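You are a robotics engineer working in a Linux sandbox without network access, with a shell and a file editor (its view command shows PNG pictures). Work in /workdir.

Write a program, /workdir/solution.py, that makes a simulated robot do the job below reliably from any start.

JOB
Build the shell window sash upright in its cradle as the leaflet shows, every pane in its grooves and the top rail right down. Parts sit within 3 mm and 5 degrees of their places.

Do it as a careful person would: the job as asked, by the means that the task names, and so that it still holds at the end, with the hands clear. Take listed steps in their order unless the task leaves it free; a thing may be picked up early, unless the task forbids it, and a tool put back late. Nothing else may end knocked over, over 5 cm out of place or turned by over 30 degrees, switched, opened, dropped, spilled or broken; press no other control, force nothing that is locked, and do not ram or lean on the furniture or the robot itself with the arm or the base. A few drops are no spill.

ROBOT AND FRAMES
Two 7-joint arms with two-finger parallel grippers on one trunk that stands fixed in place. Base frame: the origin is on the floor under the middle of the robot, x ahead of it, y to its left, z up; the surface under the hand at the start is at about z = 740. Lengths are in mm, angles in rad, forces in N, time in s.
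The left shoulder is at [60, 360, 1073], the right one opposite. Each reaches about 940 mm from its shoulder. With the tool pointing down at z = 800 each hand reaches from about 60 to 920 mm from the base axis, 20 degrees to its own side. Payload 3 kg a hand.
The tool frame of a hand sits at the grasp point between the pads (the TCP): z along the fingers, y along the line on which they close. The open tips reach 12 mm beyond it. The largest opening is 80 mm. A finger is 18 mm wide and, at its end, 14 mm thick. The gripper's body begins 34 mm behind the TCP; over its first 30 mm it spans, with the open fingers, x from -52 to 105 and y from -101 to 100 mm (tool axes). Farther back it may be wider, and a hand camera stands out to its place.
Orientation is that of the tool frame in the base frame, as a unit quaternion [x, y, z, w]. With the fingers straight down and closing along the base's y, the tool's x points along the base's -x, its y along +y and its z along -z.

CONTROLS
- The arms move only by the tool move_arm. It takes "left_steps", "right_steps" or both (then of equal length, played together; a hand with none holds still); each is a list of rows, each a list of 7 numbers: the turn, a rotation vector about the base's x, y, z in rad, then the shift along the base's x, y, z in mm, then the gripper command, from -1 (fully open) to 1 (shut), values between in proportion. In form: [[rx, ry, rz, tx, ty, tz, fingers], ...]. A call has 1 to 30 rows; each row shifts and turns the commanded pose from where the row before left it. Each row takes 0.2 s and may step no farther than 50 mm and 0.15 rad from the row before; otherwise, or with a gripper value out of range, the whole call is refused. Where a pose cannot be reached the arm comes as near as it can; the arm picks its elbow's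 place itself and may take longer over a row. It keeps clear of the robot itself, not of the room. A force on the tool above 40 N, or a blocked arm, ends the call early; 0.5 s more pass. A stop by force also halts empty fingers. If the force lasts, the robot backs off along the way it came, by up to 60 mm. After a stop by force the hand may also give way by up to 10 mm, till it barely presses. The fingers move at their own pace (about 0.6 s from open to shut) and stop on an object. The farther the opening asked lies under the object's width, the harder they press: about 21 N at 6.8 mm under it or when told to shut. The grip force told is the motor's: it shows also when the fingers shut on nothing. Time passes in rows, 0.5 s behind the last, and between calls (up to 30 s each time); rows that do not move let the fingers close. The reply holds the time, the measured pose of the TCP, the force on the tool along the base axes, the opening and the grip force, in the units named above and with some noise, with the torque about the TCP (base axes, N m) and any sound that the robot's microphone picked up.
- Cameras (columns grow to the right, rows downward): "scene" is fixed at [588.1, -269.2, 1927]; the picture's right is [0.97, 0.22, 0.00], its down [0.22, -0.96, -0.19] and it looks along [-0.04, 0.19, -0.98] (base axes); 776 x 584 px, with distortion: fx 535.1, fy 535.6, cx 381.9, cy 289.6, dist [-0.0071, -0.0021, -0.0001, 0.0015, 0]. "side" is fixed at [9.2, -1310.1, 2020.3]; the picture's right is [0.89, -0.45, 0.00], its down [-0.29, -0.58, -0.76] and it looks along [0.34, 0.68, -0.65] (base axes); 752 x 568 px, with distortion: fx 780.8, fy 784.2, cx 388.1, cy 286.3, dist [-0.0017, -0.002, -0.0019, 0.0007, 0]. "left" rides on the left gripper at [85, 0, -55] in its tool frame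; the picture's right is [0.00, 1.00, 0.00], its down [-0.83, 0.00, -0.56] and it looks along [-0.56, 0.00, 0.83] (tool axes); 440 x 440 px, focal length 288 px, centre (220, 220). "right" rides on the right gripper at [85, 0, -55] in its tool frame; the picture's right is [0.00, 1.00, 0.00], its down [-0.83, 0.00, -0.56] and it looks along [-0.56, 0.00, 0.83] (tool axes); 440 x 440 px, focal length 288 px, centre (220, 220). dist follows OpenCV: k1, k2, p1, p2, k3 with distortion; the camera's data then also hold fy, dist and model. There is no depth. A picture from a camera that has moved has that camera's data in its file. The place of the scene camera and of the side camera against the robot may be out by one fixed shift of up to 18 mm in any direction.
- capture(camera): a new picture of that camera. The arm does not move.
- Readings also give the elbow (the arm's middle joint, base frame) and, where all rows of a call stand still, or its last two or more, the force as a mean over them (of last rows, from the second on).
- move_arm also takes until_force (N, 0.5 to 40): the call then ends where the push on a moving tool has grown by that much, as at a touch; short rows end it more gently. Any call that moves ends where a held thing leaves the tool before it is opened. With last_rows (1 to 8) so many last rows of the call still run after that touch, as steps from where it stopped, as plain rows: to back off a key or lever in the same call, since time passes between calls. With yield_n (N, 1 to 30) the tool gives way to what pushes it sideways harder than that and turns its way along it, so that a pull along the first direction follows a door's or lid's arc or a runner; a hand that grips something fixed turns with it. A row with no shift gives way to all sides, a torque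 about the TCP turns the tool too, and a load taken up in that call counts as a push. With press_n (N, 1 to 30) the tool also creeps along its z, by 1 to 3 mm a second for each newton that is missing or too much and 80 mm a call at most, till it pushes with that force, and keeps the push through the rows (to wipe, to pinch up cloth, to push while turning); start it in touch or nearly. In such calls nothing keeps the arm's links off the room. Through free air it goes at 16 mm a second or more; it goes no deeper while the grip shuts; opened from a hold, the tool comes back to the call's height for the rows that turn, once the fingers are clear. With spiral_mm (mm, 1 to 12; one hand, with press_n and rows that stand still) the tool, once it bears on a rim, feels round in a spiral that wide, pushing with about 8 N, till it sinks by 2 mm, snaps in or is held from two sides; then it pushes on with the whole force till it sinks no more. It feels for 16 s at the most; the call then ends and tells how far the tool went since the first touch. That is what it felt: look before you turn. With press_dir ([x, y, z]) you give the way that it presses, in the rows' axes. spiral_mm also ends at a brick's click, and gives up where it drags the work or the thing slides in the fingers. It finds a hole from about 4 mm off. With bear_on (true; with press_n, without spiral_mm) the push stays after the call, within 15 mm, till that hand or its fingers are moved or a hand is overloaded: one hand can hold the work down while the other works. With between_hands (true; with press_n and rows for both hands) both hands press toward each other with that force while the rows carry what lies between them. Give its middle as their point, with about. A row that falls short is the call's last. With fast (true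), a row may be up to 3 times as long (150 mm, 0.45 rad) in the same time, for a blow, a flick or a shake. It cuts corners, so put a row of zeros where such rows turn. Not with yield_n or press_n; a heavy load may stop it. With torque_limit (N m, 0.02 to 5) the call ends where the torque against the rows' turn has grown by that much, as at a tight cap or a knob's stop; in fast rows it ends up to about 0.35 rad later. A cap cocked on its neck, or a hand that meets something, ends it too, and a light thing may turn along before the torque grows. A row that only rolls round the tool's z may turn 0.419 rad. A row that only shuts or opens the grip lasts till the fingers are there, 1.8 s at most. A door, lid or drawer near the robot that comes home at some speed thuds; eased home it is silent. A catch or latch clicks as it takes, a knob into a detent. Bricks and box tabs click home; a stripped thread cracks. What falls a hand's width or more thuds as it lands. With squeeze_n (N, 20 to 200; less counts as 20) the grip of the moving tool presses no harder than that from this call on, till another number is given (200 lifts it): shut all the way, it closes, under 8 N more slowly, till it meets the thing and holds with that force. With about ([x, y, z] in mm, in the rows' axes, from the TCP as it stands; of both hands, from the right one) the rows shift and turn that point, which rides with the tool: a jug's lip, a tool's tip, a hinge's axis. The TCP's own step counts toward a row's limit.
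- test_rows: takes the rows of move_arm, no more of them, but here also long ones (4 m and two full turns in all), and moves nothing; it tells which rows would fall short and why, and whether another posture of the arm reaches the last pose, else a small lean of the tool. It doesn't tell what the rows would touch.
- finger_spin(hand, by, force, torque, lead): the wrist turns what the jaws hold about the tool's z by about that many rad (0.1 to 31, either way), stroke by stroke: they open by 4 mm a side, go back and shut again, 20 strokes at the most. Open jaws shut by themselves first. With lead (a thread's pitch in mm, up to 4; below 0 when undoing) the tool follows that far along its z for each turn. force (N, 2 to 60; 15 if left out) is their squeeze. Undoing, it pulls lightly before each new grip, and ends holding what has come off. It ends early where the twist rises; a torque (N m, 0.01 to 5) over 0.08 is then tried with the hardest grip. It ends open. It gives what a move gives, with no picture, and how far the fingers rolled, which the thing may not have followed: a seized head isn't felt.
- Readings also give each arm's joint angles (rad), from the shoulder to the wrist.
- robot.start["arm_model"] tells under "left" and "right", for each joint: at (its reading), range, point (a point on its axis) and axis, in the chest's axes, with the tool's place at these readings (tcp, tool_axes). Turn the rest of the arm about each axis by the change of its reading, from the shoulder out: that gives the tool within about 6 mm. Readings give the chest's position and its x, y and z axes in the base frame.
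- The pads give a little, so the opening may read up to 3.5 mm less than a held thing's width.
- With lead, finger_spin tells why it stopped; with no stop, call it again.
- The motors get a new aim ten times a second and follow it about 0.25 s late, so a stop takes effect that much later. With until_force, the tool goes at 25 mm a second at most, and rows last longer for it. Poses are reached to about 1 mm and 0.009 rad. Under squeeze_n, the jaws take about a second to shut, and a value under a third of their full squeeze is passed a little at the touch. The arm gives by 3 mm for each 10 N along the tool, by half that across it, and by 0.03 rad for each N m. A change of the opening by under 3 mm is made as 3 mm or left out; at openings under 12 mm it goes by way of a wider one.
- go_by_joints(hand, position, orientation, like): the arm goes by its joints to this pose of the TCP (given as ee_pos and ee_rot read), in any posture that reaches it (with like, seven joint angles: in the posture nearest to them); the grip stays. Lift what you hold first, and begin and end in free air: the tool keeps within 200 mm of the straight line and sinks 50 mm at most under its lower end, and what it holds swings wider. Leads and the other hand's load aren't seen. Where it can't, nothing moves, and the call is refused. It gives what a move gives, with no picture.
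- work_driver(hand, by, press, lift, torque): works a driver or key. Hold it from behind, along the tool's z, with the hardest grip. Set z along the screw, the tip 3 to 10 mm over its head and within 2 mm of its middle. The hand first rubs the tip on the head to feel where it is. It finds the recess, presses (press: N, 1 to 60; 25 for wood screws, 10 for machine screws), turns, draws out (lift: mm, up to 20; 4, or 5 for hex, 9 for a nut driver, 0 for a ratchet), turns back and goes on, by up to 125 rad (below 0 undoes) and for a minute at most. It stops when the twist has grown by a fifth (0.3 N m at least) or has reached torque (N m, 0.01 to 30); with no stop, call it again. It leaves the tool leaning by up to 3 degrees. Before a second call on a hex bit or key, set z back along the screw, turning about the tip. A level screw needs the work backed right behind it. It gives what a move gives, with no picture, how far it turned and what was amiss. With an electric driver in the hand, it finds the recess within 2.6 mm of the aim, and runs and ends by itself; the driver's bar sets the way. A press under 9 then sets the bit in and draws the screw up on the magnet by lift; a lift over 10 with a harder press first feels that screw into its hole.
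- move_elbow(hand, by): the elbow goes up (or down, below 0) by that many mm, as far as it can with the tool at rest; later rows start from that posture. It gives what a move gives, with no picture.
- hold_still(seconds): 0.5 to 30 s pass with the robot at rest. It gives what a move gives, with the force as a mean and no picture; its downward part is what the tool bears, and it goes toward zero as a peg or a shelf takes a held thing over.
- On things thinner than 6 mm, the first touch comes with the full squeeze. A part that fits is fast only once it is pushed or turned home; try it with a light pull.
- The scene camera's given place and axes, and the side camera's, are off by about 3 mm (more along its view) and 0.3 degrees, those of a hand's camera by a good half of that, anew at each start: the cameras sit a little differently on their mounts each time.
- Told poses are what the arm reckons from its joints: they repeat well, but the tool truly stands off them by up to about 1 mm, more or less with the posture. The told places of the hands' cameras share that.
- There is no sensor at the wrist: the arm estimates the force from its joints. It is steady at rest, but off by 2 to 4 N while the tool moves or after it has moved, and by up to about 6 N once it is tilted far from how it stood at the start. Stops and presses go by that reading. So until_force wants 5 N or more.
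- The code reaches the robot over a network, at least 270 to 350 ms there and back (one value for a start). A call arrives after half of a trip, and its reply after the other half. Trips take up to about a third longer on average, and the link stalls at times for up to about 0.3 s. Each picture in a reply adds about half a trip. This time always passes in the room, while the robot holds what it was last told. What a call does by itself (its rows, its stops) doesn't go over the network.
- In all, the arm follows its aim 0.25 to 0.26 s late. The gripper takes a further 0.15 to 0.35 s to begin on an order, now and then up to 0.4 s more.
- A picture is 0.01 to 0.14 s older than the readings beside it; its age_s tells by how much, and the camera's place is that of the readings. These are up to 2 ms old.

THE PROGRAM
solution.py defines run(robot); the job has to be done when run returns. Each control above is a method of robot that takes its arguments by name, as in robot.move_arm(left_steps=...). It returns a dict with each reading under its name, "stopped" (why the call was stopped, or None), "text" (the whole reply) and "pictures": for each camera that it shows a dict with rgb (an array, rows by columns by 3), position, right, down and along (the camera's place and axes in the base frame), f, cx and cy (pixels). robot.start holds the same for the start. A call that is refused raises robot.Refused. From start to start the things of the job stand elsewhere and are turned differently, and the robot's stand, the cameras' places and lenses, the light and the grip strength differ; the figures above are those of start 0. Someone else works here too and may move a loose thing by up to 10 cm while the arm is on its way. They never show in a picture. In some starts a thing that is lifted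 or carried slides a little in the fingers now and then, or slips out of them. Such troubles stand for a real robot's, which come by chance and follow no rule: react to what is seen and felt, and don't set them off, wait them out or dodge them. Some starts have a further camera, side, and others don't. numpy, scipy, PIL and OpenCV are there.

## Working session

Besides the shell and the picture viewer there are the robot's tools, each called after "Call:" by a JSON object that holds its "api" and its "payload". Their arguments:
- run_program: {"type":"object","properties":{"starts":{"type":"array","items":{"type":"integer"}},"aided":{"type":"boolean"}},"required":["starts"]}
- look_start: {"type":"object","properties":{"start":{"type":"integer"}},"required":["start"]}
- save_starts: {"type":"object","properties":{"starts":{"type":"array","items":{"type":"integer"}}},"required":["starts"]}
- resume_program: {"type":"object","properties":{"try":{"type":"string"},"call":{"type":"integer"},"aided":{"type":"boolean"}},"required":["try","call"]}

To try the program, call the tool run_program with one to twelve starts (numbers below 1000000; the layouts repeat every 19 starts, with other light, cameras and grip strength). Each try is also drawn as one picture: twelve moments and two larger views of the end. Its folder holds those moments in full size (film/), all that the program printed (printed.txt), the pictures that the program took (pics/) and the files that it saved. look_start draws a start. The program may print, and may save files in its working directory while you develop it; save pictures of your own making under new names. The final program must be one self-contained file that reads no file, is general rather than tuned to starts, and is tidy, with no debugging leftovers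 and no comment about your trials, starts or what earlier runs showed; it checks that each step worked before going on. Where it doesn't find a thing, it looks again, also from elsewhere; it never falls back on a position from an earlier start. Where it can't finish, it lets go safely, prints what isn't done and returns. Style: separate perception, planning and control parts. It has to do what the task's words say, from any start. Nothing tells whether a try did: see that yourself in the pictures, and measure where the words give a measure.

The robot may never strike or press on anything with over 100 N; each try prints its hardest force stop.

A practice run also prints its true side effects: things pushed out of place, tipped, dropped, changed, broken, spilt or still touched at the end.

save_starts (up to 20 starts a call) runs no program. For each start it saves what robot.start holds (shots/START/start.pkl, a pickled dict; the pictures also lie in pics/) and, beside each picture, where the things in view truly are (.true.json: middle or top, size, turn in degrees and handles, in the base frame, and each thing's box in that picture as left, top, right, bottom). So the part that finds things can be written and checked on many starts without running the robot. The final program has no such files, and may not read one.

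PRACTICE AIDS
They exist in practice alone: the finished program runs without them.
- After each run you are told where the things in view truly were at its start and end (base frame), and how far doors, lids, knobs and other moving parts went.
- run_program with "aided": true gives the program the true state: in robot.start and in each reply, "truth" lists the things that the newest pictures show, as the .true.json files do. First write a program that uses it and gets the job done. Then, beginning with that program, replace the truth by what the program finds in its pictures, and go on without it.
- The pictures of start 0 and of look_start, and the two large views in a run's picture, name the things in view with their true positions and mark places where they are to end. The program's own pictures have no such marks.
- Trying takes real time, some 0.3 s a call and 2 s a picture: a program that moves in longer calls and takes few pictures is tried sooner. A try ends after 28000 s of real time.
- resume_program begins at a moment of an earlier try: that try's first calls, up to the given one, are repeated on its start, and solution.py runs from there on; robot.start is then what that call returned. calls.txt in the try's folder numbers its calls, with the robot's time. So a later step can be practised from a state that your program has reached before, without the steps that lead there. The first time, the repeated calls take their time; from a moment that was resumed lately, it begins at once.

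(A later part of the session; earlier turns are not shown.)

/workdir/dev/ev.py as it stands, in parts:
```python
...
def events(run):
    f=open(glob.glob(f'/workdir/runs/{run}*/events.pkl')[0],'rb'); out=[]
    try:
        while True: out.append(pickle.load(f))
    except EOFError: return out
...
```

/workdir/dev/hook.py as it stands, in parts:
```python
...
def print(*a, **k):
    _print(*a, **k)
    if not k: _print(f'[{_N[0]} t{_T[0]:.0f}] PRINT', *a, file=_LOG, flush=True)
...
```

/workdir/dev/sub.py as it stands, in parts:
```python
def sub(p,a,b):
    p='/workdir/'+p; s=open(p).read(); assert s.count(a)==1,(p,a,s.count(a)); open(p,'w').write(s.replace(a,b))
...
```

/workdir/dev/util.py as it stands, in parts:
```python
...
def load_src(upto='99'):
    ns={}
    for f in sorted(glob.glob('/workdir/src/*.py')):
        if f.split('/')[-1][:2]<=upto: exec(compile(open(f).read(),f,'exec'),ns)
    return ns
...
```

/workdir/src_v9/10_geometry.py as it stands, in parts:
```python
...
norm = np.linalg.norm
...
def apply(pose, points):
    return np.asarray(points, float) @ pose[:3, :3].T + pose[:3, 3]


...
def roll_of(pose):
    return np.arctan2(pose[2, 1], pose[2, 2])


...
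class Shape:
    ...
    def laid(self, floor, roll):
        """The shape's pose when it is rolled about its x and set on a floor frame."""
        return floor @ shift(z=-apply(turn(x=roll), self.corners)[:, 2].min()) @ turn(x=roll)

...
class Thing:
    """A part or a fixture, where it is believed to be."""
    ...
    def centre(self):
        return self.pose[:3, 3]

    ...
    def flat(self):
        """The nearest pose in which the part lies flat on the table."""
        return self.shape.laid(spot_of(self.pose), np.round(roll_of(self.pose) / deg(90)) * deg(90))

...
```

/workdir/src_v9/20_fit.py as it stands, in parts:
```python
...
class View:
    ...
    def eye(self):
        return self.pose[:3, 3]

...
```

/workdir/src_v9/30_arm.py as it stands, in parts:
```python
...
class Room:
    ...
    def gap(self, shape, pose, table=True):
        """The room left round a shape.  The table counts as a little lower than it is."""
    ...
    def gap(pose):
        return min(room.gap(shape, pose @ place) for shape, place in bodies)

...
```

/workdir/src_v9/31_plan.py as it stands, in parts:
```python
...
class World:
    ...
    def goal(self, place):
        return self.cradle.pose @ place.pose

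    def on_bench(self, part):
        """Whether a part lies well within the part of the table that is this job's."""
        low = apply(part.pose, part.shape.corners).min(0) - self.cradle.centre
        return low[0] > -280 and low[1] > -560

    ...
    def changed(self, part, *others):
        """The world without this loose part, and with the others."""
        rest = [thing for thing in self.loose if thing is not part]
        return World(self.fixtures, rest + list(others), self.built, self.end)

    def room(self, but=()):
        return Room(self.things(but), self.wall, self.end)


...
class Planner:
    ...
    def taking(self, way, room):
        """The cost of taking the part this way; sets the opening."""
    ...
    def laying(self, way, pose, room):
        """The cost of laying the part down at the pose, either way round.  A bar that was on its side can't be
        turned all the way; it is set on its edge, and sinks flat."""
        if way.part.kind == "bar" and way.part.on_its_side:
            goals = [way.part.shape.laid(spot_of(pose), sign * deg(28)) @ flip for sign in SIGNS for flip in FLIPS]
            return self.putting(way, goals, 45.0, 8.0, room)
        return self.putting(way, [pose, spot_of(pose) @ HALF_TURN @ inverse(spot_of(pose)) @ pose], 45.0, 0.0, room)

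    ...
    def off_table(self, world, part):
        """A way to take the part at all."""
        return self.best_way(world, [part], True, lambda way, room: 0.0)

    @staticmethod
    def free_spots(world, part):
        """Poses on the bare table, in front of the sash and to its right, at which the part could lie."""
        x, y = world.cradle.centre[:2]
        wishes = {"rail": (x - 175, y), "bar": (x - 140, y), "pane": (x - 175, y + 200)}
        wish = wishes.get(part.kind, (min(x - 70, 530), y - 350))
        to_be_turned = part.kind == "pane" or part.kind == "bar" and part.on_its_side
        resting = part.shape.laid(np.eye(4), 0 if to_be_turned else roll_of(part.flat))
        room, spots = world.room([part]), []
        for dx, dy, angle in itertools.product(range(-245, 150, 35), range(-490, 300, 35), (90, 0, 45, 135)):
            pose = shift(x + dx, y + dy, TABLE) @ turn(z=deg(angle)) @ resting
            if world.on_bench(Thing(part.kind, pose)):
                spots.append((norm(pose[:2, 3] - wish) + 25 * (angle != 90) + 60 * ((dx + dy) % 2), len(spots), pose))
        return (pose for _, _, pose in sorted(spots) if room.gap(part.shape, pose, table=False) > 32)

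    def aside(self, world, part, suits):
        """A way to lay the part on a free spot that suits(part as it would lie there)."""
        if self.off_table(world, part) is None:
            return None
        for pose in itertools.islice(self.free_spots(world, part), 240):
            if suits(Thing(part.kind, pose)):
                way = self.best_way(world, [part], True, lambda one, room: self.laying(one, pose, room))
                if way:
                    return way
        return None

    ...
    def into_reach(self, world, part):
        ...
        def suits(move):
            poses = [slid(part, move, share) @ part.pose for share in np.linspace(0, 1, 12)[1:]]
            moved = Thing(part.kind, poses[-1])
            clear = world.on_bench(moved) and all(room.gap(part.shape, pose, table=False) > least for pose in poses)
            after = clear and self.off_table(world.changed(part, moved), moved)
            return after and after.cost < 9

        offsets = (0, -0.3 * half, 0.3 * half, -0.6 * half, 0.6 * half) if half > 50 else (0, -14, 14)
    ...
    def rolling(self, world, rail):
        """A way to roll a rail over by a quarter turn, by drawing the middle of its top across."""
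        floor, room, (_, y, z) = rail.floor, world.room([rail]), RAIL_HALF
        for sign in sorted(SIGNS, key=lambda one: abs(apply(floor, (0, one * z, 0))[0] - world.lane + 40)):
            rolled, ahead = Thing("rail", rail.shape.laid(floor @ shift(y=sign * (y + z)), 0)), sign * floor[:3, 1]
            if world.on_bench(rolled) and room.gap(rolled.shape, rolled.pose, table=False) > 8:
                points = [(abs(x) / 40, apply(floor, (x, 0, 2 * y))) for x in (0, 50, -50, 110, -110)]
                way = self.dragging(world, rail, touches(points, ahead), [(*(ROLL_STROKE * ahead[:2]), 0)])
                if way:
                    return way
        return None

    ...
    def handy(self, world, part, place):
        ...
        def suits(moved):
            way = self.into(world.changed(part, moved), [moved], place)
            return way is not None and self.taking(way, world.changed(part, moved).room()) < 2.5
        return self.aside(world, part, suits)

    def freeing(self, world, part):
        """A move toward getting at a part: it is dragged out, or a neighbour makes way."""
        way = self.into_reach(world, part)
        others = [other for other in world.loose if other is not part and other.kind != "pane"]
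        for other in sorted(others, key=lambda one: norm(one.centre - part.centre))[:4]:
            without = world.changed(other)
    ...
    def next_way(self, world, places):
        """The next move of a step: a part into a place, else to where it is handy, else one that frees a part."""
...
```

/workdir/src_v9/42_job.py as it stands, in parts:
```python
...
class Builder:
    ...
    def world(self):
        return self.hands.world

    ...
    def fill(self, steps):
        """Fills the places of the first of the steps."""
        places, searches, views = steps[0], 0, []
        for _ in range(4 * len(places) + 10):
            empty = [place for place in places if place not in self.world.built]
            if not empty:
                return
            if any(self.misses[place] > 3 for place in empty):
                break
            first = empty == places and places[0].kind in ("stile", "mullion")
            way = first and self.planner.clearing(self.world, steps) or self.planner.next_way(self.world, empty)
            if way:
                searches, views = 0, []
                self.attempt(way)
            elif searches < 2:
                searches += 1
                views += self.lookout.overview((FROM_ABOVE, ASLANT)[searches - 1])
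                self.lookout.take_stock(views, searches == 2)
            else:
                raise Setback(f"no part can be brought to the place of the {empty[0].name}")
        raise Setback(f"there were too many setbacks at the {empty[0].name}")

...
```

```bash
cd /workdir/dev; cat > e.py <<'EOF'
from sub import *
P='src/31_plan.py'
sub(P,'''        if way.part.kind == "bar" and way.part.on_its_side:
            goals''','''        if way.part.kind == "bar" and way.part.on_its_side and not Thing("bar", pose).on_its_side:
            goals''')
sub(P,'''        """The cost of laying the part down at the pose, either way round.  A bar that was on its side can't be
        turned all the way; it is set on its edge, and sinks flat."""''','''        """The cost of laying the part down at the pose, either way round.  A bar can't be turned off its side
        all the way; it is set on its edge, and sinks flat."""''')
sub(P,'''    def free_spots(world, part):
        """Poses on the bare table, in front of the sash and to its right, at which the part could lie."""''','''    def free_spots(world, part, turned=False):
        """Poses on the bare table, in front of the sash and to its right, at which the part could lie:
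        on the same face as now, or turned as it is built in."""''')
sub(P,'''        to_be_turned = part.kind == "pane" or part.kind == "bar" and part.on_its_side
        resting = part.shape.laid(np.eye(4), 0 if to_be_turned else roll_of(part.flat))
''','''        resting = part.shape.laid(np.eye(4), 0 if turned or part.kind == "pane" else roll_of(part.flat))
''')
sub(P,'''    def aside(self, world, part, suits):''','''    def aside(self, world, part, suits, turned=False):''')
sub(P,'''self.free_spots(world, part), 240)''','''self.free_spots(world, part, turned), 240)''')
sub(P,'''            moved = Thing(part.kind, poses[-1])
            clear = world.on_bench(moved) and all(room.gap(part.shape, pose, table=False) > least for pose in poses)
            after = clear and self.off_table(world.changed(part, moved), moved)
            return after and after.cost < 9
''','''            ends = [Thing(part.kind, poses[index]) for index in (-1, -4)]  # it may lag behind the fingers
            clear = world.on_bench(ends[0]) and all(room.gap(part.shape, pose, table=False) > least for pose in poses)
            ways = (self.off_table(world.changed(part, moved), moved) for moved in ends)
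            return clear and all(way and way.cost < 9 for way in ways)
''')
sub(P,'''by drawing the middle of its top across."""''','''by drawing its top across near the leading edge."""''')
sub(P,'''apply(floor, (x, 0, 2 * y)))''','''apply(floor, (x, sign * z / 2, 2 * y)))''')
sub(P,'''            return way is not None and self.taking(way, world.changed(part, moved).room()) < 2.5
        return self.aside(world, part, suits)
''','''            return way is not None and self.taking(way, world.changed(part, moved).room()) < 2.5

        if part.kind == "bar" and part.on_its_side:
            # Where there is no room to take it by its ends and turn it, it first goes into the open as it lies.
            return (self.aside(world, part, suits, turned=True)
                    or self.aside(world, part, lambda moved: norm(moved.centre - part.centre) > 60))
        return self.aside(world, part, suits)
''')
sub('src/42_job.py','range(4 * len(places) + 10)','range(4 * len(places) + 24)')
EOF
python e.py; cd ..; ./mk.sh; cd dev; cat t6.py | head -20; cat > t9.py <<'EOF'
from ev import *
import time
S=load_src(); E=events('044_start136'); start=E[0][2]
pl=S['Planner']({s:S['Arm'](start,s) for s in S['SIDES']}); steps=S['leaflet_steps'](); places={p.name:p for st in steps for p in st}
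n=int(sys.argv[1]); st=[e[2] for e in E if e[1]=='state' and e[0]==n][0]; T=S['Thing']
w=S['World']({k:T(k,p) for k,p in st['fixtures'].items()},[T(*x) for x in st['loose']])
for b in st['built']: w.built[places[b]]=T(places[b].kind,w.goal(places[b]))
empty=[p for p in steps[4] if p not in w.built]
for i in range(4):
    t=time.process_time(); way=pl.next_way(w,empty)
    if way is None: print(n,'None'); break
    print(n,i,way.place.name if way.place else 'drag' if way.drags else 'aside',way.side,way.part.centre.round(),'->',way.goal[:3,3].round(),'roll',np.degrees(S['roll_of'](way.goal)).round(),'w',round(way.width),'cost',round(way.cost,1),'cpu',round(time.process_time()-t))
    if way.place: break
    way.part.pose=T('bar',way.goal).flat
EOF
nproc; for n in 314 450 585 613 676; do python t9.py $n > /tmp/t9_$n.txt 2>&1 & done; wait; cat /tmp/t9_*.txt
```

```text
2498 solution.py
from ev import *
import time
S=load_src(); globals().update(S); np.set_printoptions(precision=1,suppress=True)
def world_at(run,n):
    E=events(run); st=[e[2] for e in E if e[1]=='state' and e[0]==n][0]
    w=World({k:Thing(k,p) for k,p in st['fixtures'].items()},[Thing(*x) for x in st['loose']],end=st['end']); steps=leaflet_steps()
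    for s in steps:
        for p in s:
            if p.name in st['built']: w.built[p]=Thing(p.kind,w.goal(p))
    return E,st,w,steps,Planner({h:Arm(E[0][2],h) for h in SIDES})
def show(way): return way and (way.part.kind,'drag' if way.drags else 'carry',way.side,way.take[:3,3],way.take[:3,2],way.goal[:3,3])
if __name__=='__main__':
    E,st,w,steps,pl=world_at('032_start87',381); r=w.loose[0]; r.pose=r.shape.laid(moved_to(spot_of(r.pose),494,-23),deg(90))
    t=time.time(); print(show(pl.next_way(w,steps[6])),time.time()-t)
    E,st,w,steps,pl=world_at('032_start95',342); pane=[p for p in w.loose if p.kind=='pane'][0]; w.loose.remove(pane)
    for n in (345,352):
        v=View(pic(E,n),st['hands']['left'][0],80.); ps=find_panes([v],1,w.things(),w.end); print(n,[(p.centre,p.pose[:3,1].round(2),s) for p,s in ps.items()])
    w.loose+=list(ps); t=time.time(); print(show(pl.next_way(w,steps[5][-1:])),time.time()-t)
2
314 0 aside left [741. 271. 750.] -> [443.  51. 750.] roll 90.0 w 14 cost 2.7 cpu 39
314 1 aside left [443.  51. 750.] -> [443.  51. 751.] roll 152.0 w 65 cost 11.3 cpu 2
314 2 short bar 3 left [443.  51. 747.] -> [583.  13. 849.] roll 180.0 w 20 cost 14.0 cpu 0
450 0 aside left [741. 271. 750.] -> [443.  51. 750.] roll 90.0 w 14 cost 2.7 cpu 40
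450 1 aside left [443.  51. 750.] -> [443.  51. 751.] roll 152.0 w 65 cost 11.3 cpu 2
450 2 short bar 3 left [443.  51. 747.] -> [583.  13. 849.] roll 180.0 w 20 cost 14.0 cpu 0
585 0 aside left [713. 262. 750.] -> [443.  51. 750.] roll 90.0 w 14 cost 2.7 cpu 44
585 1 aside left [443.  51. 750.] -> [443.  51. 751.] roll 152.0 w 65 cost 11.3 cpu 2
585 2 short bar 4 left [443.  51. 747.] -> [583. -63. 849.] roll 180.0 w 20 cost 14.0 cpu 0
613 0 aside left [668. 206. 750.] -> [443.  51. 750.] roll 90.0 w 14 cost 8.7 cpu 36
613 1 aside left [443.  51. 750.] -> [443.  51. 751.] roll 28.0 w 65 cost 11.3 cpu 2
613 2 short bar 4 left [443.  51. 747.] -> [583. -63. 849.] roll 0.0 w 20 cost 14.0 cpu 0
676 0 aside left [666.  52. 750.] -> [443.  51. 750.] roll 90.0 w 14 cost 9.9 cpu 33
676 1 aside left [443.  51. 750.] -> [443.  51. 751.] roll 28.0 w 65 cost 11.3 cpu 2
676 2 short bar 4 left [443.  51. 747.] -> [583. -63. 849.] roll 0.0 w 20 cost 14.0 cpu 0
```

```bash
cd /workdir; ls; cat mk.sh; cat dev/resume.py; cat src/31_plan.py
```

```text
__pycache__
dev
mk.sh
pics
runs
shots
solution.py
solution_025.py
src
src_v1
src_v2
src_v3
src_v4
src_v5
src_v6
src_v7
src_v8
src_v9
start0
v
#!/bin/bash
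cd /workdir; cat src/*.py > solution.py
if [ "$1" != final ]; then cat dev/hook.py >> solution.py; fi
if [ -n "$1" ] && [ "$1" != final ]; then cat "$1" >> solution.py; fi
python -m py_compile solution.py && wc -l solution.py
"""resume.py RUN N [stop]: build solution.py to go on from the state logged at call N of RUN."""
from ev import *
import base64,zlib,os
E=events(sys.argv[1]); st=[e[2] for e in E if e[1]=='state' and e[0]==int(sys.argv[2])][0]
start=E[0][2]; st['start']={k:v for k,v in start.items() if k not in('truth',)}
st['start']['pictures']={k:{**v,'rgb':v['rgb'][:8,:8]} for k,v in start['pictures'].items() if k in('left','right')}
open('/tmp/extra.py','w').write(f"_STATE=_pk.loads(_zl.decompress(_b64.b64decode({base64.b64encode(zlib.compress(pickle.dumps(st)))!r})))\n"+(f"_STOP={sys.argv[3]!r}\n" if len(sys.argv)>3 else '')+(open(sys.argv[4]).read() if len(sys.argv)>4 else ''))
os.system('/workdir/mk.sh /tmp/extra.py')


# =============================================================================
# Planning: the job, and ways to take a part and to put it somewhere
# =============================================================================

LOOK_RISE = 75.0
OVERHANG = 25.0
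ROLL_STROKE = 44.0
LEVEL_REACH = 400.0  # the x at which the left hand best lies level at the table's end
FLIPS = [np.diag([x, y, x * y, 1.0]) for x in SIGNS for y in SIGNS]


class Place:
    """A part's place in the cradle's frame, the level at which it enters, and how far it may slide down unheld."""

    def __init__(self, name, kind, pose, mouth, slide):
        self.name, self.kind, self.pose, self.slide = name, kind, pose, slide
        outline = apply(pose, SHAPES[kind].corners)
        self.entry = mouth - outline[:, 2].min()
        self.rise = self.entry + 14.0 + 0.05 * np.ptp(outline[:, 0])
        self.play = {"pane": 5.0, "bar": 2.5}.get(kind, 1.8)
        self.flips = [flip for flip in FLIPS if kind != "stile" or flip[2, 2] > 0]

    def path(self, lift, attempt):
        """The part's poses on its way in, in the cradle's frame; each attempt aims a little differently."""
        along, across = ((0, 0), (0, 0), (1.2, 0), (-1.2, 0), (0, 1.5), (0, -1.5), (2.4, 0), (-2.4, 0))[attempt % 8]
        stations = [(0, self.rise - 4, 0), (0, lift or -1.5, 0)]
        if self.kind == "bar":
            # A bar has no lead-in: one end dips past its shoulder and nudges that upright, then the other follows.
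            side, level = SIGNS[(attempt + 1) % 2], SHOULDER + SHAPES["bar"].high[2]
            dipped, nudged = (-0.7 * side, level - 1.5, 8 * side), (1.7 * side, level - 1.5, 8 * side)
            stations = [(dipped[0], self.rise - 4, 8 * side), dipped, dipped, nudged, nudged,
                        (nudged[0], level - 8, 3 * side), (0, max(level - 12, lift), 0), (0, lift, 0)]
        centre = self.pose[:3, 3] + (along, across, 0)
        return [moved_to(turn(y=deg(dip)) @ self.pose, *(centre + (x, 0, z))) for x, z, dip in stations]


def leaflet_steps():
    cheeks, rail_top = 35.0, 43.0
    middle = rail_top + SHOULDER
    tips = middle + UPRIGHT_HALF
    openings = list(enumerate((114.0, 38.0, -38.0, -114.0), 1))

    def standing(x):
        """An upright's pose, with a groove toward the middle."""
        return shift(x, 0, middle) @ turn(y=-np.pi / 2 if x > 0 else np.pi / 2)

    return [
        [Place("bottom rail", "rail", shift(z=rail_top - RAIL_HALF[2]), cheeks, 4.0)],
        [Place(f"stile {k}", "stile", standing(x), rail_top, 12.0) for k, x in ((1, 157.0), (2, -157.0))],
        [Place(f"mullion {k}", "mullion", standing(x), rail_top, 14.0) for k, x in ((1, 76.0), (2, 0.0), (3, -76.0))],
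        [Place(f"lower pane {k}", "pane", shift(x, 0, middle - 36.7), tips, 80.0) for k, x in openings],
        [Place(f"short bar {k}", "bar", shift(x, 0, middle), tips, 61.0) for k, x in openings],
        [Place(f"upper pane {k}", "pane", shift(x, 0, middle + 36.7), tips, 24.0) for k, x in openings],
        [Place("top rail", "rail", shift(z=middle + SHOULDER + RAIL_HALF[2]), tips, 12.0)],
    ]


class World:
    """The fixtures, the loose parts, the parts built in by their places, and the table's left end once it is known."""

    def __init__(self, fixtures, loose=(), built=(), end=np.inf):
        self.fixtures, self.loose, self.built, self.end = fixtures, list(loose), dict(built), end
        self.cradle, self.rack = fixtures["cradle"], fixtures["rack"]
        self.wall = fixtures["leaflet"].centre[0] + 205
        self.lane = self.cradle.centre[0] - 150

    def things(self, but=()):
        return [thing for thing in [*self.fixtures.values(), *self.loose, *self.built.values()] if thing not in but]

    def goal(self, place):
        return self.cradle.pose @ place.pose

    def on_bench(self, part):
        """Whether a part lies well within the part of the table that is this job's."""
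        low = apply(part.pose, part.shape.corners).min(0) - self.cradle.centre
        return low[0] > -280 and low[1] > -560

    @property
    def panes(self):
        """The panes in the rack."""
        return [part for part in self.loose if part.racked]

    @property
    def slots(self):
        """The places in the rack that hold a pane."""
        return [inverse(self.rack.pose) @ pane.pose for pane in self.panes]

    def move_rack(self, pose):
        step = spot_of(pose) @ inverse(self.rack.pose)
        for thing in [self.rack] + self.panes:
            thing.pose = step @ thing.pose

    def settle(self):
        """Evens out the poses of the parts as they were seen: fallen panes face out, flat wood rests on the table."""
        for part in self.loose:
            if part.fallen:
                part.pose = facing_out(part.pose)
            elif part.kind != "pane" and part.lies_flat:
                part.pose = part.flat

    def later(self, places, loose):
        """The world once these places are filled as well, with these parts still loose."""
        more = {place: Thing(place.kind, self.goal(place)) for place in places}
        return World(self.fixtures, loose, {**self.built, **more}, self.end)

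    def changed(self, part, *others):
        """The world without this loose part, and with the others."""
        rest = [thing for thing in self.loose if thing is not part]
        return World(self.fixtures, rest + list(others), self.built, self.end)

    def room(self, but=()):
        return Room(self.things(but), self.wall, self.end)


def cheapest_first(options):
    return sorted(options, key=lambda option: option[0])


def grips(part, aside):
    """(cost, tool pose) of the grips on a part: those for building it in, or any for setting it aside."""
    tilts = [(abs(tilt) / 5, tilt) for tilt in (0, 10, -10, 20, -20, 30, -30, 40, -40)]
    if part.kind == "pane":
        # Where it lies flat, the lower finger is to lift it a little as it closes.
        edge = raised(part.pose, 1.5 * abs(part.pose[2, 1])) @ shift(z=PANE_HALF - 6)
        return [(cost, edge @ tool_pose((0, 0, 0), end, deg(tilt))) for cost, tilt in tilts[:7] for end in (0, np.pi)]
    floor, found = part.floor, []
    top = apply(inverse(floor) @ part.pose, part.shape.corners)[:, 2].max()
    if part.kind == "rail":
        options = [(cost + abs(x) / 8 + extra, x, top - depth, tilt, 0) for cost, tilt in tilts[:7]
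                   for x in (0, 20, -20, 38, -38) for extra, depth in ((0, 11), (4, -3))]
    elif part.kind == "bar" and aside:
        options = [(cost + 4 * across, 0, 0, tilt, across) for cost, tilt in tilts for across in (0, 1)]
    elif part.kind == "bar":
        options = [(0, 0, 0, 0, 0)]
    elif aside:
        options = [(cost + abs(x) / 20, x, top - 10, tilt, 0) for cost, tilt in tilts for x in (0, 30, -30, 55, -55)]
    else:
        options = [(abs(tilt - 45) / 3 + abs(x - 59) / 4, x, 0, tilt, 0)
                   for tilt in (33, 39, 45, 48) for x in (55, 59, 63)]
    for (cost, x, height, tilt, across), end in itertools.product(options, (0, np.pi)):
        tool = turn(z=end + across * np.pi / 2) @ tool_pose((x, 0, 0), 0, deg(tilt))
        tool = raised(tool, max(height, 2.2 - apply(tool, hand_shape(40).corners)[:, 2].min()))
        if apply(tool, fingers_shape(40).corners)[:, 2].min() < top - 8:
            found.append((cost, floor @ tool))
    return found


def touches(points, ahead=np.zeros(3)):
    """The tool poses, cheapest first, that set the shut fingertips down on one of the (cost, point): with their
    middle or, if a direction is given, with their hind end."""
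    tilts, options = [0] + [sign * tilt for tilt in (15, 25, 35, 45, 62) for sign in SIGNS], []
    for tilt, roll, yaw in itertools.product(tilts, (0, 12, -12, 22, -22), range(0, 360, 15)):
        tool = tool_pose((0, 0, 0), deg(yaw), deg(tilt)) @ turn(x=deg(roll))
        tips = apply(tool, fingers_shape(0).corners)
        sole = tips[tips[:, 2] < tips[:, 2].min() + 0.5]
        contact = sole.mean(0) + ahead * ((sole - sole.mean(0)) @ ahead).min()
        cost = (abs(tilt) + 1.5 * abs(roll)) / 10
        options += [(cost + extra, shift(*(point - contact)) @ tool) for extra, point in points]
    return [tool for _, tool in cheapest_first(options)]


class Course:
    """The effort of dragging a pane from any spot to the table's end, round the things in the way."""

    CELL = 10.0

    def __init__(self, world, pane):
        self.start, self.goal = pane.centre[:2], np.array([LEVEL_REACH, world.end + OVERHANG - PANE_HALF])
        self.low = world.cradle.centre[:2] - (350, 540)
        xs, ys = np.arange(self.low[0], world.wall - 60, self.CELL), np.arange(self.low[1], world.end - 60, self.CELL)
        self.spots = np.stack(np.meshgrid(xs, ys, indexing="ij"), -1)
        points = np.vstack([apply(thing.pose, thing.shape.skin) for thing in world.things([pane])])
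        low, tall = (cKDTree(points[points[:, 2] > level, :2]).query(self.spots)[0]
                     for level in (pane.floor[2, 3] + 6, TABLE + 60))
        behind, beside = np.moveaxis(self.spots - world.cradle.centre[:2], 2, 0)
        out_of_reach = (behind > 0) & (np.abs(beside) < 15)
        self.effort = 1.0 + 2 * (tall < 110) + 5 * (low < 56) + 20 * (low < 38) + 100 * ((low < 20) | out_of_reach)
        self.rest = np.full(self.effort.shape, 1e6)
        self.rest[self.cells(self.goal)] = 0.0
        for kernel in [cv2.getStructuringElement(form, (3, 3)) for form in (cv2.MORPH_CROSS, cv2.MORPH_RECT)] * 200:
            self.rest = np.minimum(self.rest, cv2.erode(self.rest, kernel) + self.effort)
        self.total = self.rest[self.cells(self.start)]

    def cells(self, spots):
        cells = np.rint((spots - self.low) / self.CELL).astype(int)
        return tuple(np.clip(cells, 0, np.subtract(self.effort.shape, 1)).T)

    def stages(self):
        """Spots to which a straight drag leads on: first where that is about the easiest way, the goal foremost."""
        start, goal, here, spots = self.start, self.goal, self.total, self.spots[::3, ::3].reshape(-1, 2)
        spots = spots[(norm(spots - start, axis=1) < 400) & (self.rest[self.cells(spots)] < here - 3)]
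        stages = []
        for spot in [goal] * int(norm(goal - start) < 220) + list(spots):
            path = np.linspace(start, spot, int(np.abs(spot - start).max() / self.CELL) + 1)[1:]
            efforts, rest = self.effort[self.cells(path)], self.rest[self.cells(spot)]
            detour = (efforts.sum() - 6) / (here - rest + 1e-6)
            if detour < 1.2 or detour < 3 and efforts.max() <= max(self.effort[self.cells(start)], 15):
                stages.append((detour >= 1.2, rest, len(stages), spot))
        return [stage[-1] for stage in sorted(stages)]


def slid(part, move, share=1.0):
    """The step that makes a share of a move over the table: x, y, and a spin about the part's middle."""
    x, y, spin = share * np.array(move)
    return shift(x, y) @ shift(*part.centre) @ turn(z=spin) @ shift(*-part.centre)


class Way:
    """How a hand takes a part, and where it lets go of it."""

    def __init__(self, part, side, take, drags=False):
        self.part, self.side, self.take, self.drags = part, side, take, drags
        self.sidelong = part.fallen and not drags
        self.in_hand = inverse(take) @ part.pose
        self.width = np.ptp(apply(self.in_hand, part.shape.corners)[:, 1])
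        self.opening = self.place = self.goal = self.hover = self.put = None
        self.cost = self.lift = 0.0

    def before(self, by):
        """The tool's pose as it comes to the part: from above, or along the face of a fallen pane."""
        return self.take @ shift(z=-by) if self.sidelong else raised(self.take, by)


class Planner:
    """Chooses hands, grips and free spots."""

    def __init__(self, arms):
        self.arms = arms
        self.past_other = {other_side(side): Room([], np.inf, -np.inf, (arm, arm.posture(arm.rest)))
                           for side, arm in arms.items()}
        self.failed = []

    def doubt(self, way):
        """The cost of a way for being like those that went wrong; it is not tried a third time."""
        misses = [difference(way.take, other.take) for other in self.failed if other.side == way.side]
        count = sum(norm(miss[:3]) < 15 and norm(miss[3:]) < 0.15 for miss in misses)
        return 5.0 * count if count < 2 else np.inf

    def strain(self, side, poses, room):
        """The cost of bringing an arm to these poses: infinite where it can't get there with the other at rest."""
        arm, past_other, cost = self.arms[side], self.past_other[side], 0.0
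        for pose in poses:
            joints = arm.posture(pose)
            if (joints is None or any(one.arm_gap(arm.balls(joints)) < 12 for one in (room, past_other))
                    or past_other.gap(hand_shape(80), pose) < 22):
                return np.inf
            cost = max(cost, 12 * (0.3 - arm.slack(joints)) + max(0.0, 1.2 - joints[3]))
        return cost

    @staticmethod
    def crowding(gap):
        return np.inf if gap < 3 else 1.5 * max(0.0, 7 - gap)

    def taking(self, way, room):
        """The cost of taking the part this way; sets the opening."""
        cost = self.strain(way.side, [way.take, way.before(LOOK_RISE)], room)
        if cost == np.inf:
            return cost
        options = []
        for extra, spare in ((0, 26), (2, 14)):
            opening = round(min(way.width + spare, 80))
            gap = min(room.gap(hand_shape(opening), way.before(by)) for by in (0, 15, 35, 55, LOOK_RISE))
            options.append((extra + self.crowding(gap), opening))
        extra, way.opening = min(options)
        return cost + extra

    @staticmethod
    def least_lift(way, tool, slide, room):
        """How far above this tool pose the hand has to let go, to stay clear; None if that is more than the slide."""
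        hand = hand_shape(round(min(way.width + 12, 80)))
        lifts = np.arange(max(0.0, slide - 34), slide + 1, 2)
        return next((by for by in lifts if room.gap(hand, raised(tool, by)) >= 3), None)

    def putting(self, way, goals, rise, slide, room):
        """The cost of bringing the part to the best of the goals; sets where the hand lets go."""
        best, hand = np.inf, hand_shape(round(min(way.width + 12, 80)))
        for goal in goals:
            tool = goal @ inverse(way.in_hand)
            if tool[2, 2] > -0.5 or self.arms[way.side].posture(raised(tool, rise)) is None:
                continue
            lift = self.least_lift(way, tool, slide, room)
            if lift is None:
                continue
            put = raised(tool, lift)
            cost = self.strain(way.side, [put, raised(tool, rise), raised(put, 70)], room) + lift / 4
            cost += self.crowding(min(room.gap(hand, raised(put, by)) for by in (8 if lift else 0, 15, 30, 50)))
            cost += 0.5 * abs(wrap(yaw_of(put) - yaw_of(way.take)))
            if cost < best:
                best, way.goal, way.hover, way.put, way.lift = cost, goal, raised(tool, rise), put, lift
        return best

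    def laying(self, way, pose, room):
        """The cost of laying the part down at the pose, either way round.  A bar can't be turned off its side
        all the way; it is set on its edge, and sinks flat."""
        if way.part.kind == "bar" and way.part.on_its_side and not Thing("bar", pose).on_its_side:
            goals = [way.part.shape.laid(spot_of(pose), sign * deg(28)) @ flip for sign in SIGNS for flip in FLIPS]
            return self.putting(way, goals, 45.0, 8.0, room)
        return self.putting(way, [pose, spot_of(pose) @ HALF_TURN @ inverse(spot_of(pose)) @ pose], 45.0, 0.0, room)

    def passable(self, way):
        """Whether the joints let the arm go from its rest to the part, and on with it."""
        arm = self.arms[way.side]
        joints = arm.passage(arm.posture(arm.rest), arm.rest, way.before(LOOK_RISE), way.take)
        return joints is not None and (way.put is None or arm.passage(joints, way.take, way.hover, way.put) is not None)

    def best_way(self, world, parts, aside, putting):
        """The cheapest way to take one of the parts and put it as putting(way, room) says; None if there is none."""
        room, best = world.room(), None
        rooms = {part: world.room([part]) for part in parts}
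        options = [(cost, part, take) for part in parts for cost, take in grips(part, aside)]
        for (cost, part, take), side in itertools.product(cheapest_first(options), SIDES):
            if best and cost >= best.cost - best.lift / 4 - 1.5:
                break
            way = Way(part, side, take)
            way.cost = cost + self.doubt(way) + self.taking(way, room)
            if way.cost < (best.cost if best else np.inf):
                way.cost += putting(way, rooms[part])
                best = way if way.cost < (best.cost if best else np.inf) and self.passable(way) else best
        return best

    def into(self, world, parts, place):
        """A way to build one of the parts in at the place."""
        goals = [world.goal(place) @ flip for flip in place.flips]
        way = self.best_way(world, parts, False,
                            lambda one, room: self.putting(one, goals, place.rise, place.slide - 2, room))
        if way:
            way.place = place
        return way

    def off_table(self, world, part):
        """A way to take the part at all."""
        return self.best_way(world, [part], True, lambda way, room: 0.0)

    @staticmethod
    def free_spots(world, part, turned=False):
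        """Poses on the bare table, in front of the sash and to its right, at which the part could lie:
        on the same face as now, or turned as it is built in."""
        x, y = world.cradle.centre[:2]
        wishes = {"rail": (x - 175, y), "bar": (x - 140, y), "pane": (x - 175, y + 200)}
        wish = wishes.get(part.kind, (min(x - 70, 530), y - 350))
        resting = part.shape.laid(np.eye(4), 0 if turned or part.kind == "pane" else roll_of(part.flat))
        room, spots = world.room([part]), []
        for dx, dy, angle in itertools.product(range(-245, 150, 35), range(-490, 300, 35), (90, 0, 45, 135)):
            pose = shift(x + dx, y + dy, TABLE) @ turn(z=deg(angle)) @ resting
            if world.on_bench(Thing(part.kind, pose)):
                spots.append((norm(pose[:2, 3] - wish) + 25 * (angle != 90) + 60 * ((dx + dy) % 2), len(spots), pose))
        return (pose for _, _, pose in sorted(spots) if room.gap(part.shape, pose, table=False) > 32)

    def aside(self, world, part, suits, turned=False):
        """A way to lay the part on a free spot that suits(part as it would lie there)."""
        if self.off_table(world, part) is None:
            return None
        for pose in itertools.islice(self.free_spots(world, part, turned), 240):
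            if suits(Thing(part.kind, pose)):
                way = self.best_way(world, [part], True, lambda one, room: self.laying(one, pose, room))
                if way:
                    return way
        return None

    def footholds(self, tools, room):
        """(side, tool pose) for those of the poses, each unlike the others, that the shut fingertips can get to."""
        found = []
        for tool, side in itertools.product(tools, SIDES):
            if (all(one != side or norm(other[:3, :3] - tool[:3, :3]) > 0.55 for one, other in found)
                    and all(room.gap(hand_shape(0), raised(tool, by)) >= 5 for by in (0, 30, LOOK_RISE))
                    and self.strain(side, [raised(tool, -4), raised(tool, LOOK_RISE)], room) < 3.5):
                found.append((side, tool))
        return found

    def dragging(self, world, part, tools, moves):
        """A way to draw the part along by the first of the moves that can be made from one of the tool poses."""
        room = world.room([part])
        footholds = self.footholds(tools, room)
        for move in moves if footholds else ():
            steps = [slid(part, move, share) for share in np.linspace(1, 0, int(norm(move) / 12) + 4)[:-1]]
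            for side, tool in footholds:
                poses = [raised(steps[0] @ tool, LOOK_RISE)] + [step @ tool for step in steps]
                clear = all(room.gap(hand_shape(0), pose) >= 4.5 for pose in poses)
                if clear and self.strain(side, poses[:1] + poses[1::3], room) < 4:
                    way = Way(part, side, tool, drags=True)
                    way.opening, way.goal, way.hover, way.put = 30, steps[0] @ part.flat, *poses[:2]
                    if self.passable(way) and not self.doubt(way):
                        return way
        return None

    def into_reach(self, world, part):
        """A way to drag a wooden part to where it can be taken."""
        room, half = world.room([part]), part.shape.high[0]
        least = min(room.gap(part.shape, part.pose, table=False) - 1, 6.0)

        def suits(move):
            poses = [slid(part, move, share) @ part.pose for share in np.linspace(0, 1, 12)[1:]]
            ends = [Thing(part.kind, poses[index]) for index in (-1, -4)]  # it may lag behind the fingers
            clear = world.on_bench(ends[0]) and all(room.gap(part.shape, pose, table=False) > least for pose in poses)
            ways = (self.off_table(world.changed(part, moved), moved) for moved in ends)
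            return clear and all(way and way.cost < 9 for way in ways)

        offsets = (0, -0.3 * half, 0.3 * half, -0.6 * half, 0.6 * half) if half > 50 else (0, -14, 14)
        points = [(3 * abs(x) / half, 2 * part.centre - apply(part.floor, (-x, 0, 0))) for x in offsets]
        angles = deg([180, 200, 160, 225, 135, 250, 110, 270, 90, 315, 45, 0])
        moves = [(by * np.cos(angle), by * np.sin(angle), 0) for by in (52, 75, 100, 135) for angle in angles]
        return self.dragging(world, part, touches(points), filter(suits, moves))

    def rolling(self, world, rail):
        """A way to roll a rail over by a quarter turn, by drawing its top across near the leading edge."""
        floor, room, (_, y, z) = rail.floor, world.room([rail]), RAIL_HALF
        for sign in sorted(SIGNS, key=lambda one: abs(apply(floor, (0, one * z, 0))[0] - world.lane + 40)):
            rolled, ahead = Thing("rail", rail.shape.laid(floor @ shift(y=sign * (y + z)), 0)), sign * floor[:3, 1]
            if world.on_bench(rolled) and room.gap(rolled.shape, rolled.pose, table=False) > 8:
                points = [(abs(x) / 40, apply(floor, (x, sign * z / 2, 2 * y))) for x in (0, 50, -50, 110, -110)]
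                way = self.dragging(world, rail, touches(points, ahead), [(*(ROLL_STROKE * ahead[:2]), 0)])
                if way:
                    return way
        return None

    def righting(self, world, rail):
        """A move toward getting a rail off its side: it is rolled, or else brought to where it can be."""
        return (self.rolling(world, rail)
                or self.aside(world, rail, lambda moved: self.rolling(world.changed(rail, moved), moved))
                or self.freeing(world, rail))

    def making_way(self, world, pane):
        """A way to lay aside a wooden part that a fallen pane would have to be dragged far round."""
        total = Course(world, pane).total
        for part in world.loose:
            least = total if part.kind == "pane" else Course(world.changed(part), pane).total
            way = total > least + 30 and self.aside(
                world, part, lambda moved: Course(world.changed(part, moved), pane).total < least + 10)
            if way:
                return way
        return None

    def to_the_end(self, world, pane):
        """A way to drag a fallen pane toward the table's end, and at last square and part way over it.
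        On the rack it goes along the slots if it can, so as not to catch in them."""
        course, spin = Course(world, pane), -wrap(4 * heading(pane.pose)) / 4
        moves = [(*(spot - course.start), spin * (spot is course.goal)) for spot in course.stages()
                 if pane.lies_flat or norm(spot - course.start) < 130]
        moves.sort(key=lambda move: pane.perched and abs(move[:2] @ world.rack.pose[:2, 1]) > 15)
        above = 8 if pane.perched else 1
        points = [(abs(x) / 6, apply(pane.pose, (x, 0, -10)) + (0, 0, above)) for x in (0, -21, 21)]
        return self.dragging(world, pane, touches(points), moves)

    def handy(self, world, part, place):
        """A way to lay the part where it can be taken easily for the place."""
        def suits(moved):
            way = self.into(world.changed(part, moved), [moved], place)
            return way is not None and self.taking(way, world.changed(part, moved).room()) < 2.5

        if part.kind == "bar" and part.on_its_side:
            # Where there is no room to take it by its ends and turn it, it first goes into the open as it lies.
            return (self.aside(world, part, suits, turned=True)
                    or self.aside(world, part, lambda moved: norm(moved.centre - part.centre) > 60))
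        return self.aside(world, part, suits)

    def freeing(self, world, part):
        """A move toward getting at a part: it is dragged out, or a neighbour makes way."""
        way = self.into_reach(world, part)
        others = [other for other in world.loose if other is not part and other.kind != "pane"]
        for other in sorted(others, key=lambda one: norm(one.centre - part.centre))[:4]:
            without = world.changed(other)
            if way is None and (self.off_table(without, part) or self.into_reach(without, part)):
                way = self.aside(world, other, lambda moved: norm(moved.centre - part.centre) > 220)
        return way

    def next_way(self, world, places):
        """The next move of a step: a part into a place, else to where it is handy, else one that frees a part."""
        parts = sorted((part for part in world.loose if part.kind == places[0].kind), key=lambda part: part.centre[0])
        fallen = [part for part in parts if part.fallen and world.end < np.inf]
        toppled = [part for part in parts if part.kind == "rail" and part.on_its_side]
        wood = [part for part in parts if part.kind != "pane" and part not in toppled]
        ways = itertools.chain(
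            (self.into(world, parts, place) for place in places),
            (self.making_way(world, part) or self.to_the_end(world, part) for part in fallen),
            (self.handy(world, part, places[0]) for part in wood),
            (self.freeing(world, part) for part in wood),
            (self.righting(world, part) for part in toppled))
        return next(filter(None, ways), None)

    def clearing(self, world, steps):
        """A move, if one is needed, that gets a part away from where the sash would shut it in."""
        for index, places in reversed(list(enumerate(steps))):
            kinds = {step[0].kind for step in steps[index:]}
            standing = [place for step in steps[:index] for place in step] + places[:-1]
            for part in world.loose:
                if part.kind == places[0].kind != "pane":
                    others = [thing for thing in world.loose if thing.kind in kinds - {part.kind}]
                    later = self.off_table(world.later(standing, others + [part]), part)
                    if later is None or later.cost > 9:
                        def suits(moved):
                            way = self.off_table(world.later(standing, others + [moved]), moved)
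                            return way is not None and way.cost < 1.5
                        way = self.aside(world, part, suits)
                        if way is None and later is None and not self.off_table(world, part):
                            way = self.freeing(world, part)
                        if way:
                            return way
        return None

    def pressing(self, world, part, point, depth):
        """A side and a tool pose with which the shut fingertips can push a point of a built part down, or None."""
        room = world.room([part])
        for tool, side in itertools.product(touches([(0, point)]), SIDES[::1 if point[1] > 0 else -1]):
            poses = [raised(tool, by) for by in np.arange(-depth, 90, 10)]
            if all(room.gap(hand_shape(0), pose) >= 4 for pose in poses) and self.strain(side, poses[::3], room) < 2:
                return side, tool
        return None


def viewpoint(target, distance, yaw, slope):
    """The tool pose whose camera looks at the target, along the yaw and by the slope off the vertical."""
    camera = tool_pose((0, 0, 0), yaw, np.arctan2(0.5607, 0.828) - slope) @ CAMERA_IN_TOOL
    camera[:3, 3] = target - distance * camera[:3, 2]
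    return camera @ inverse(CAMERA_IN_TOOL)
```

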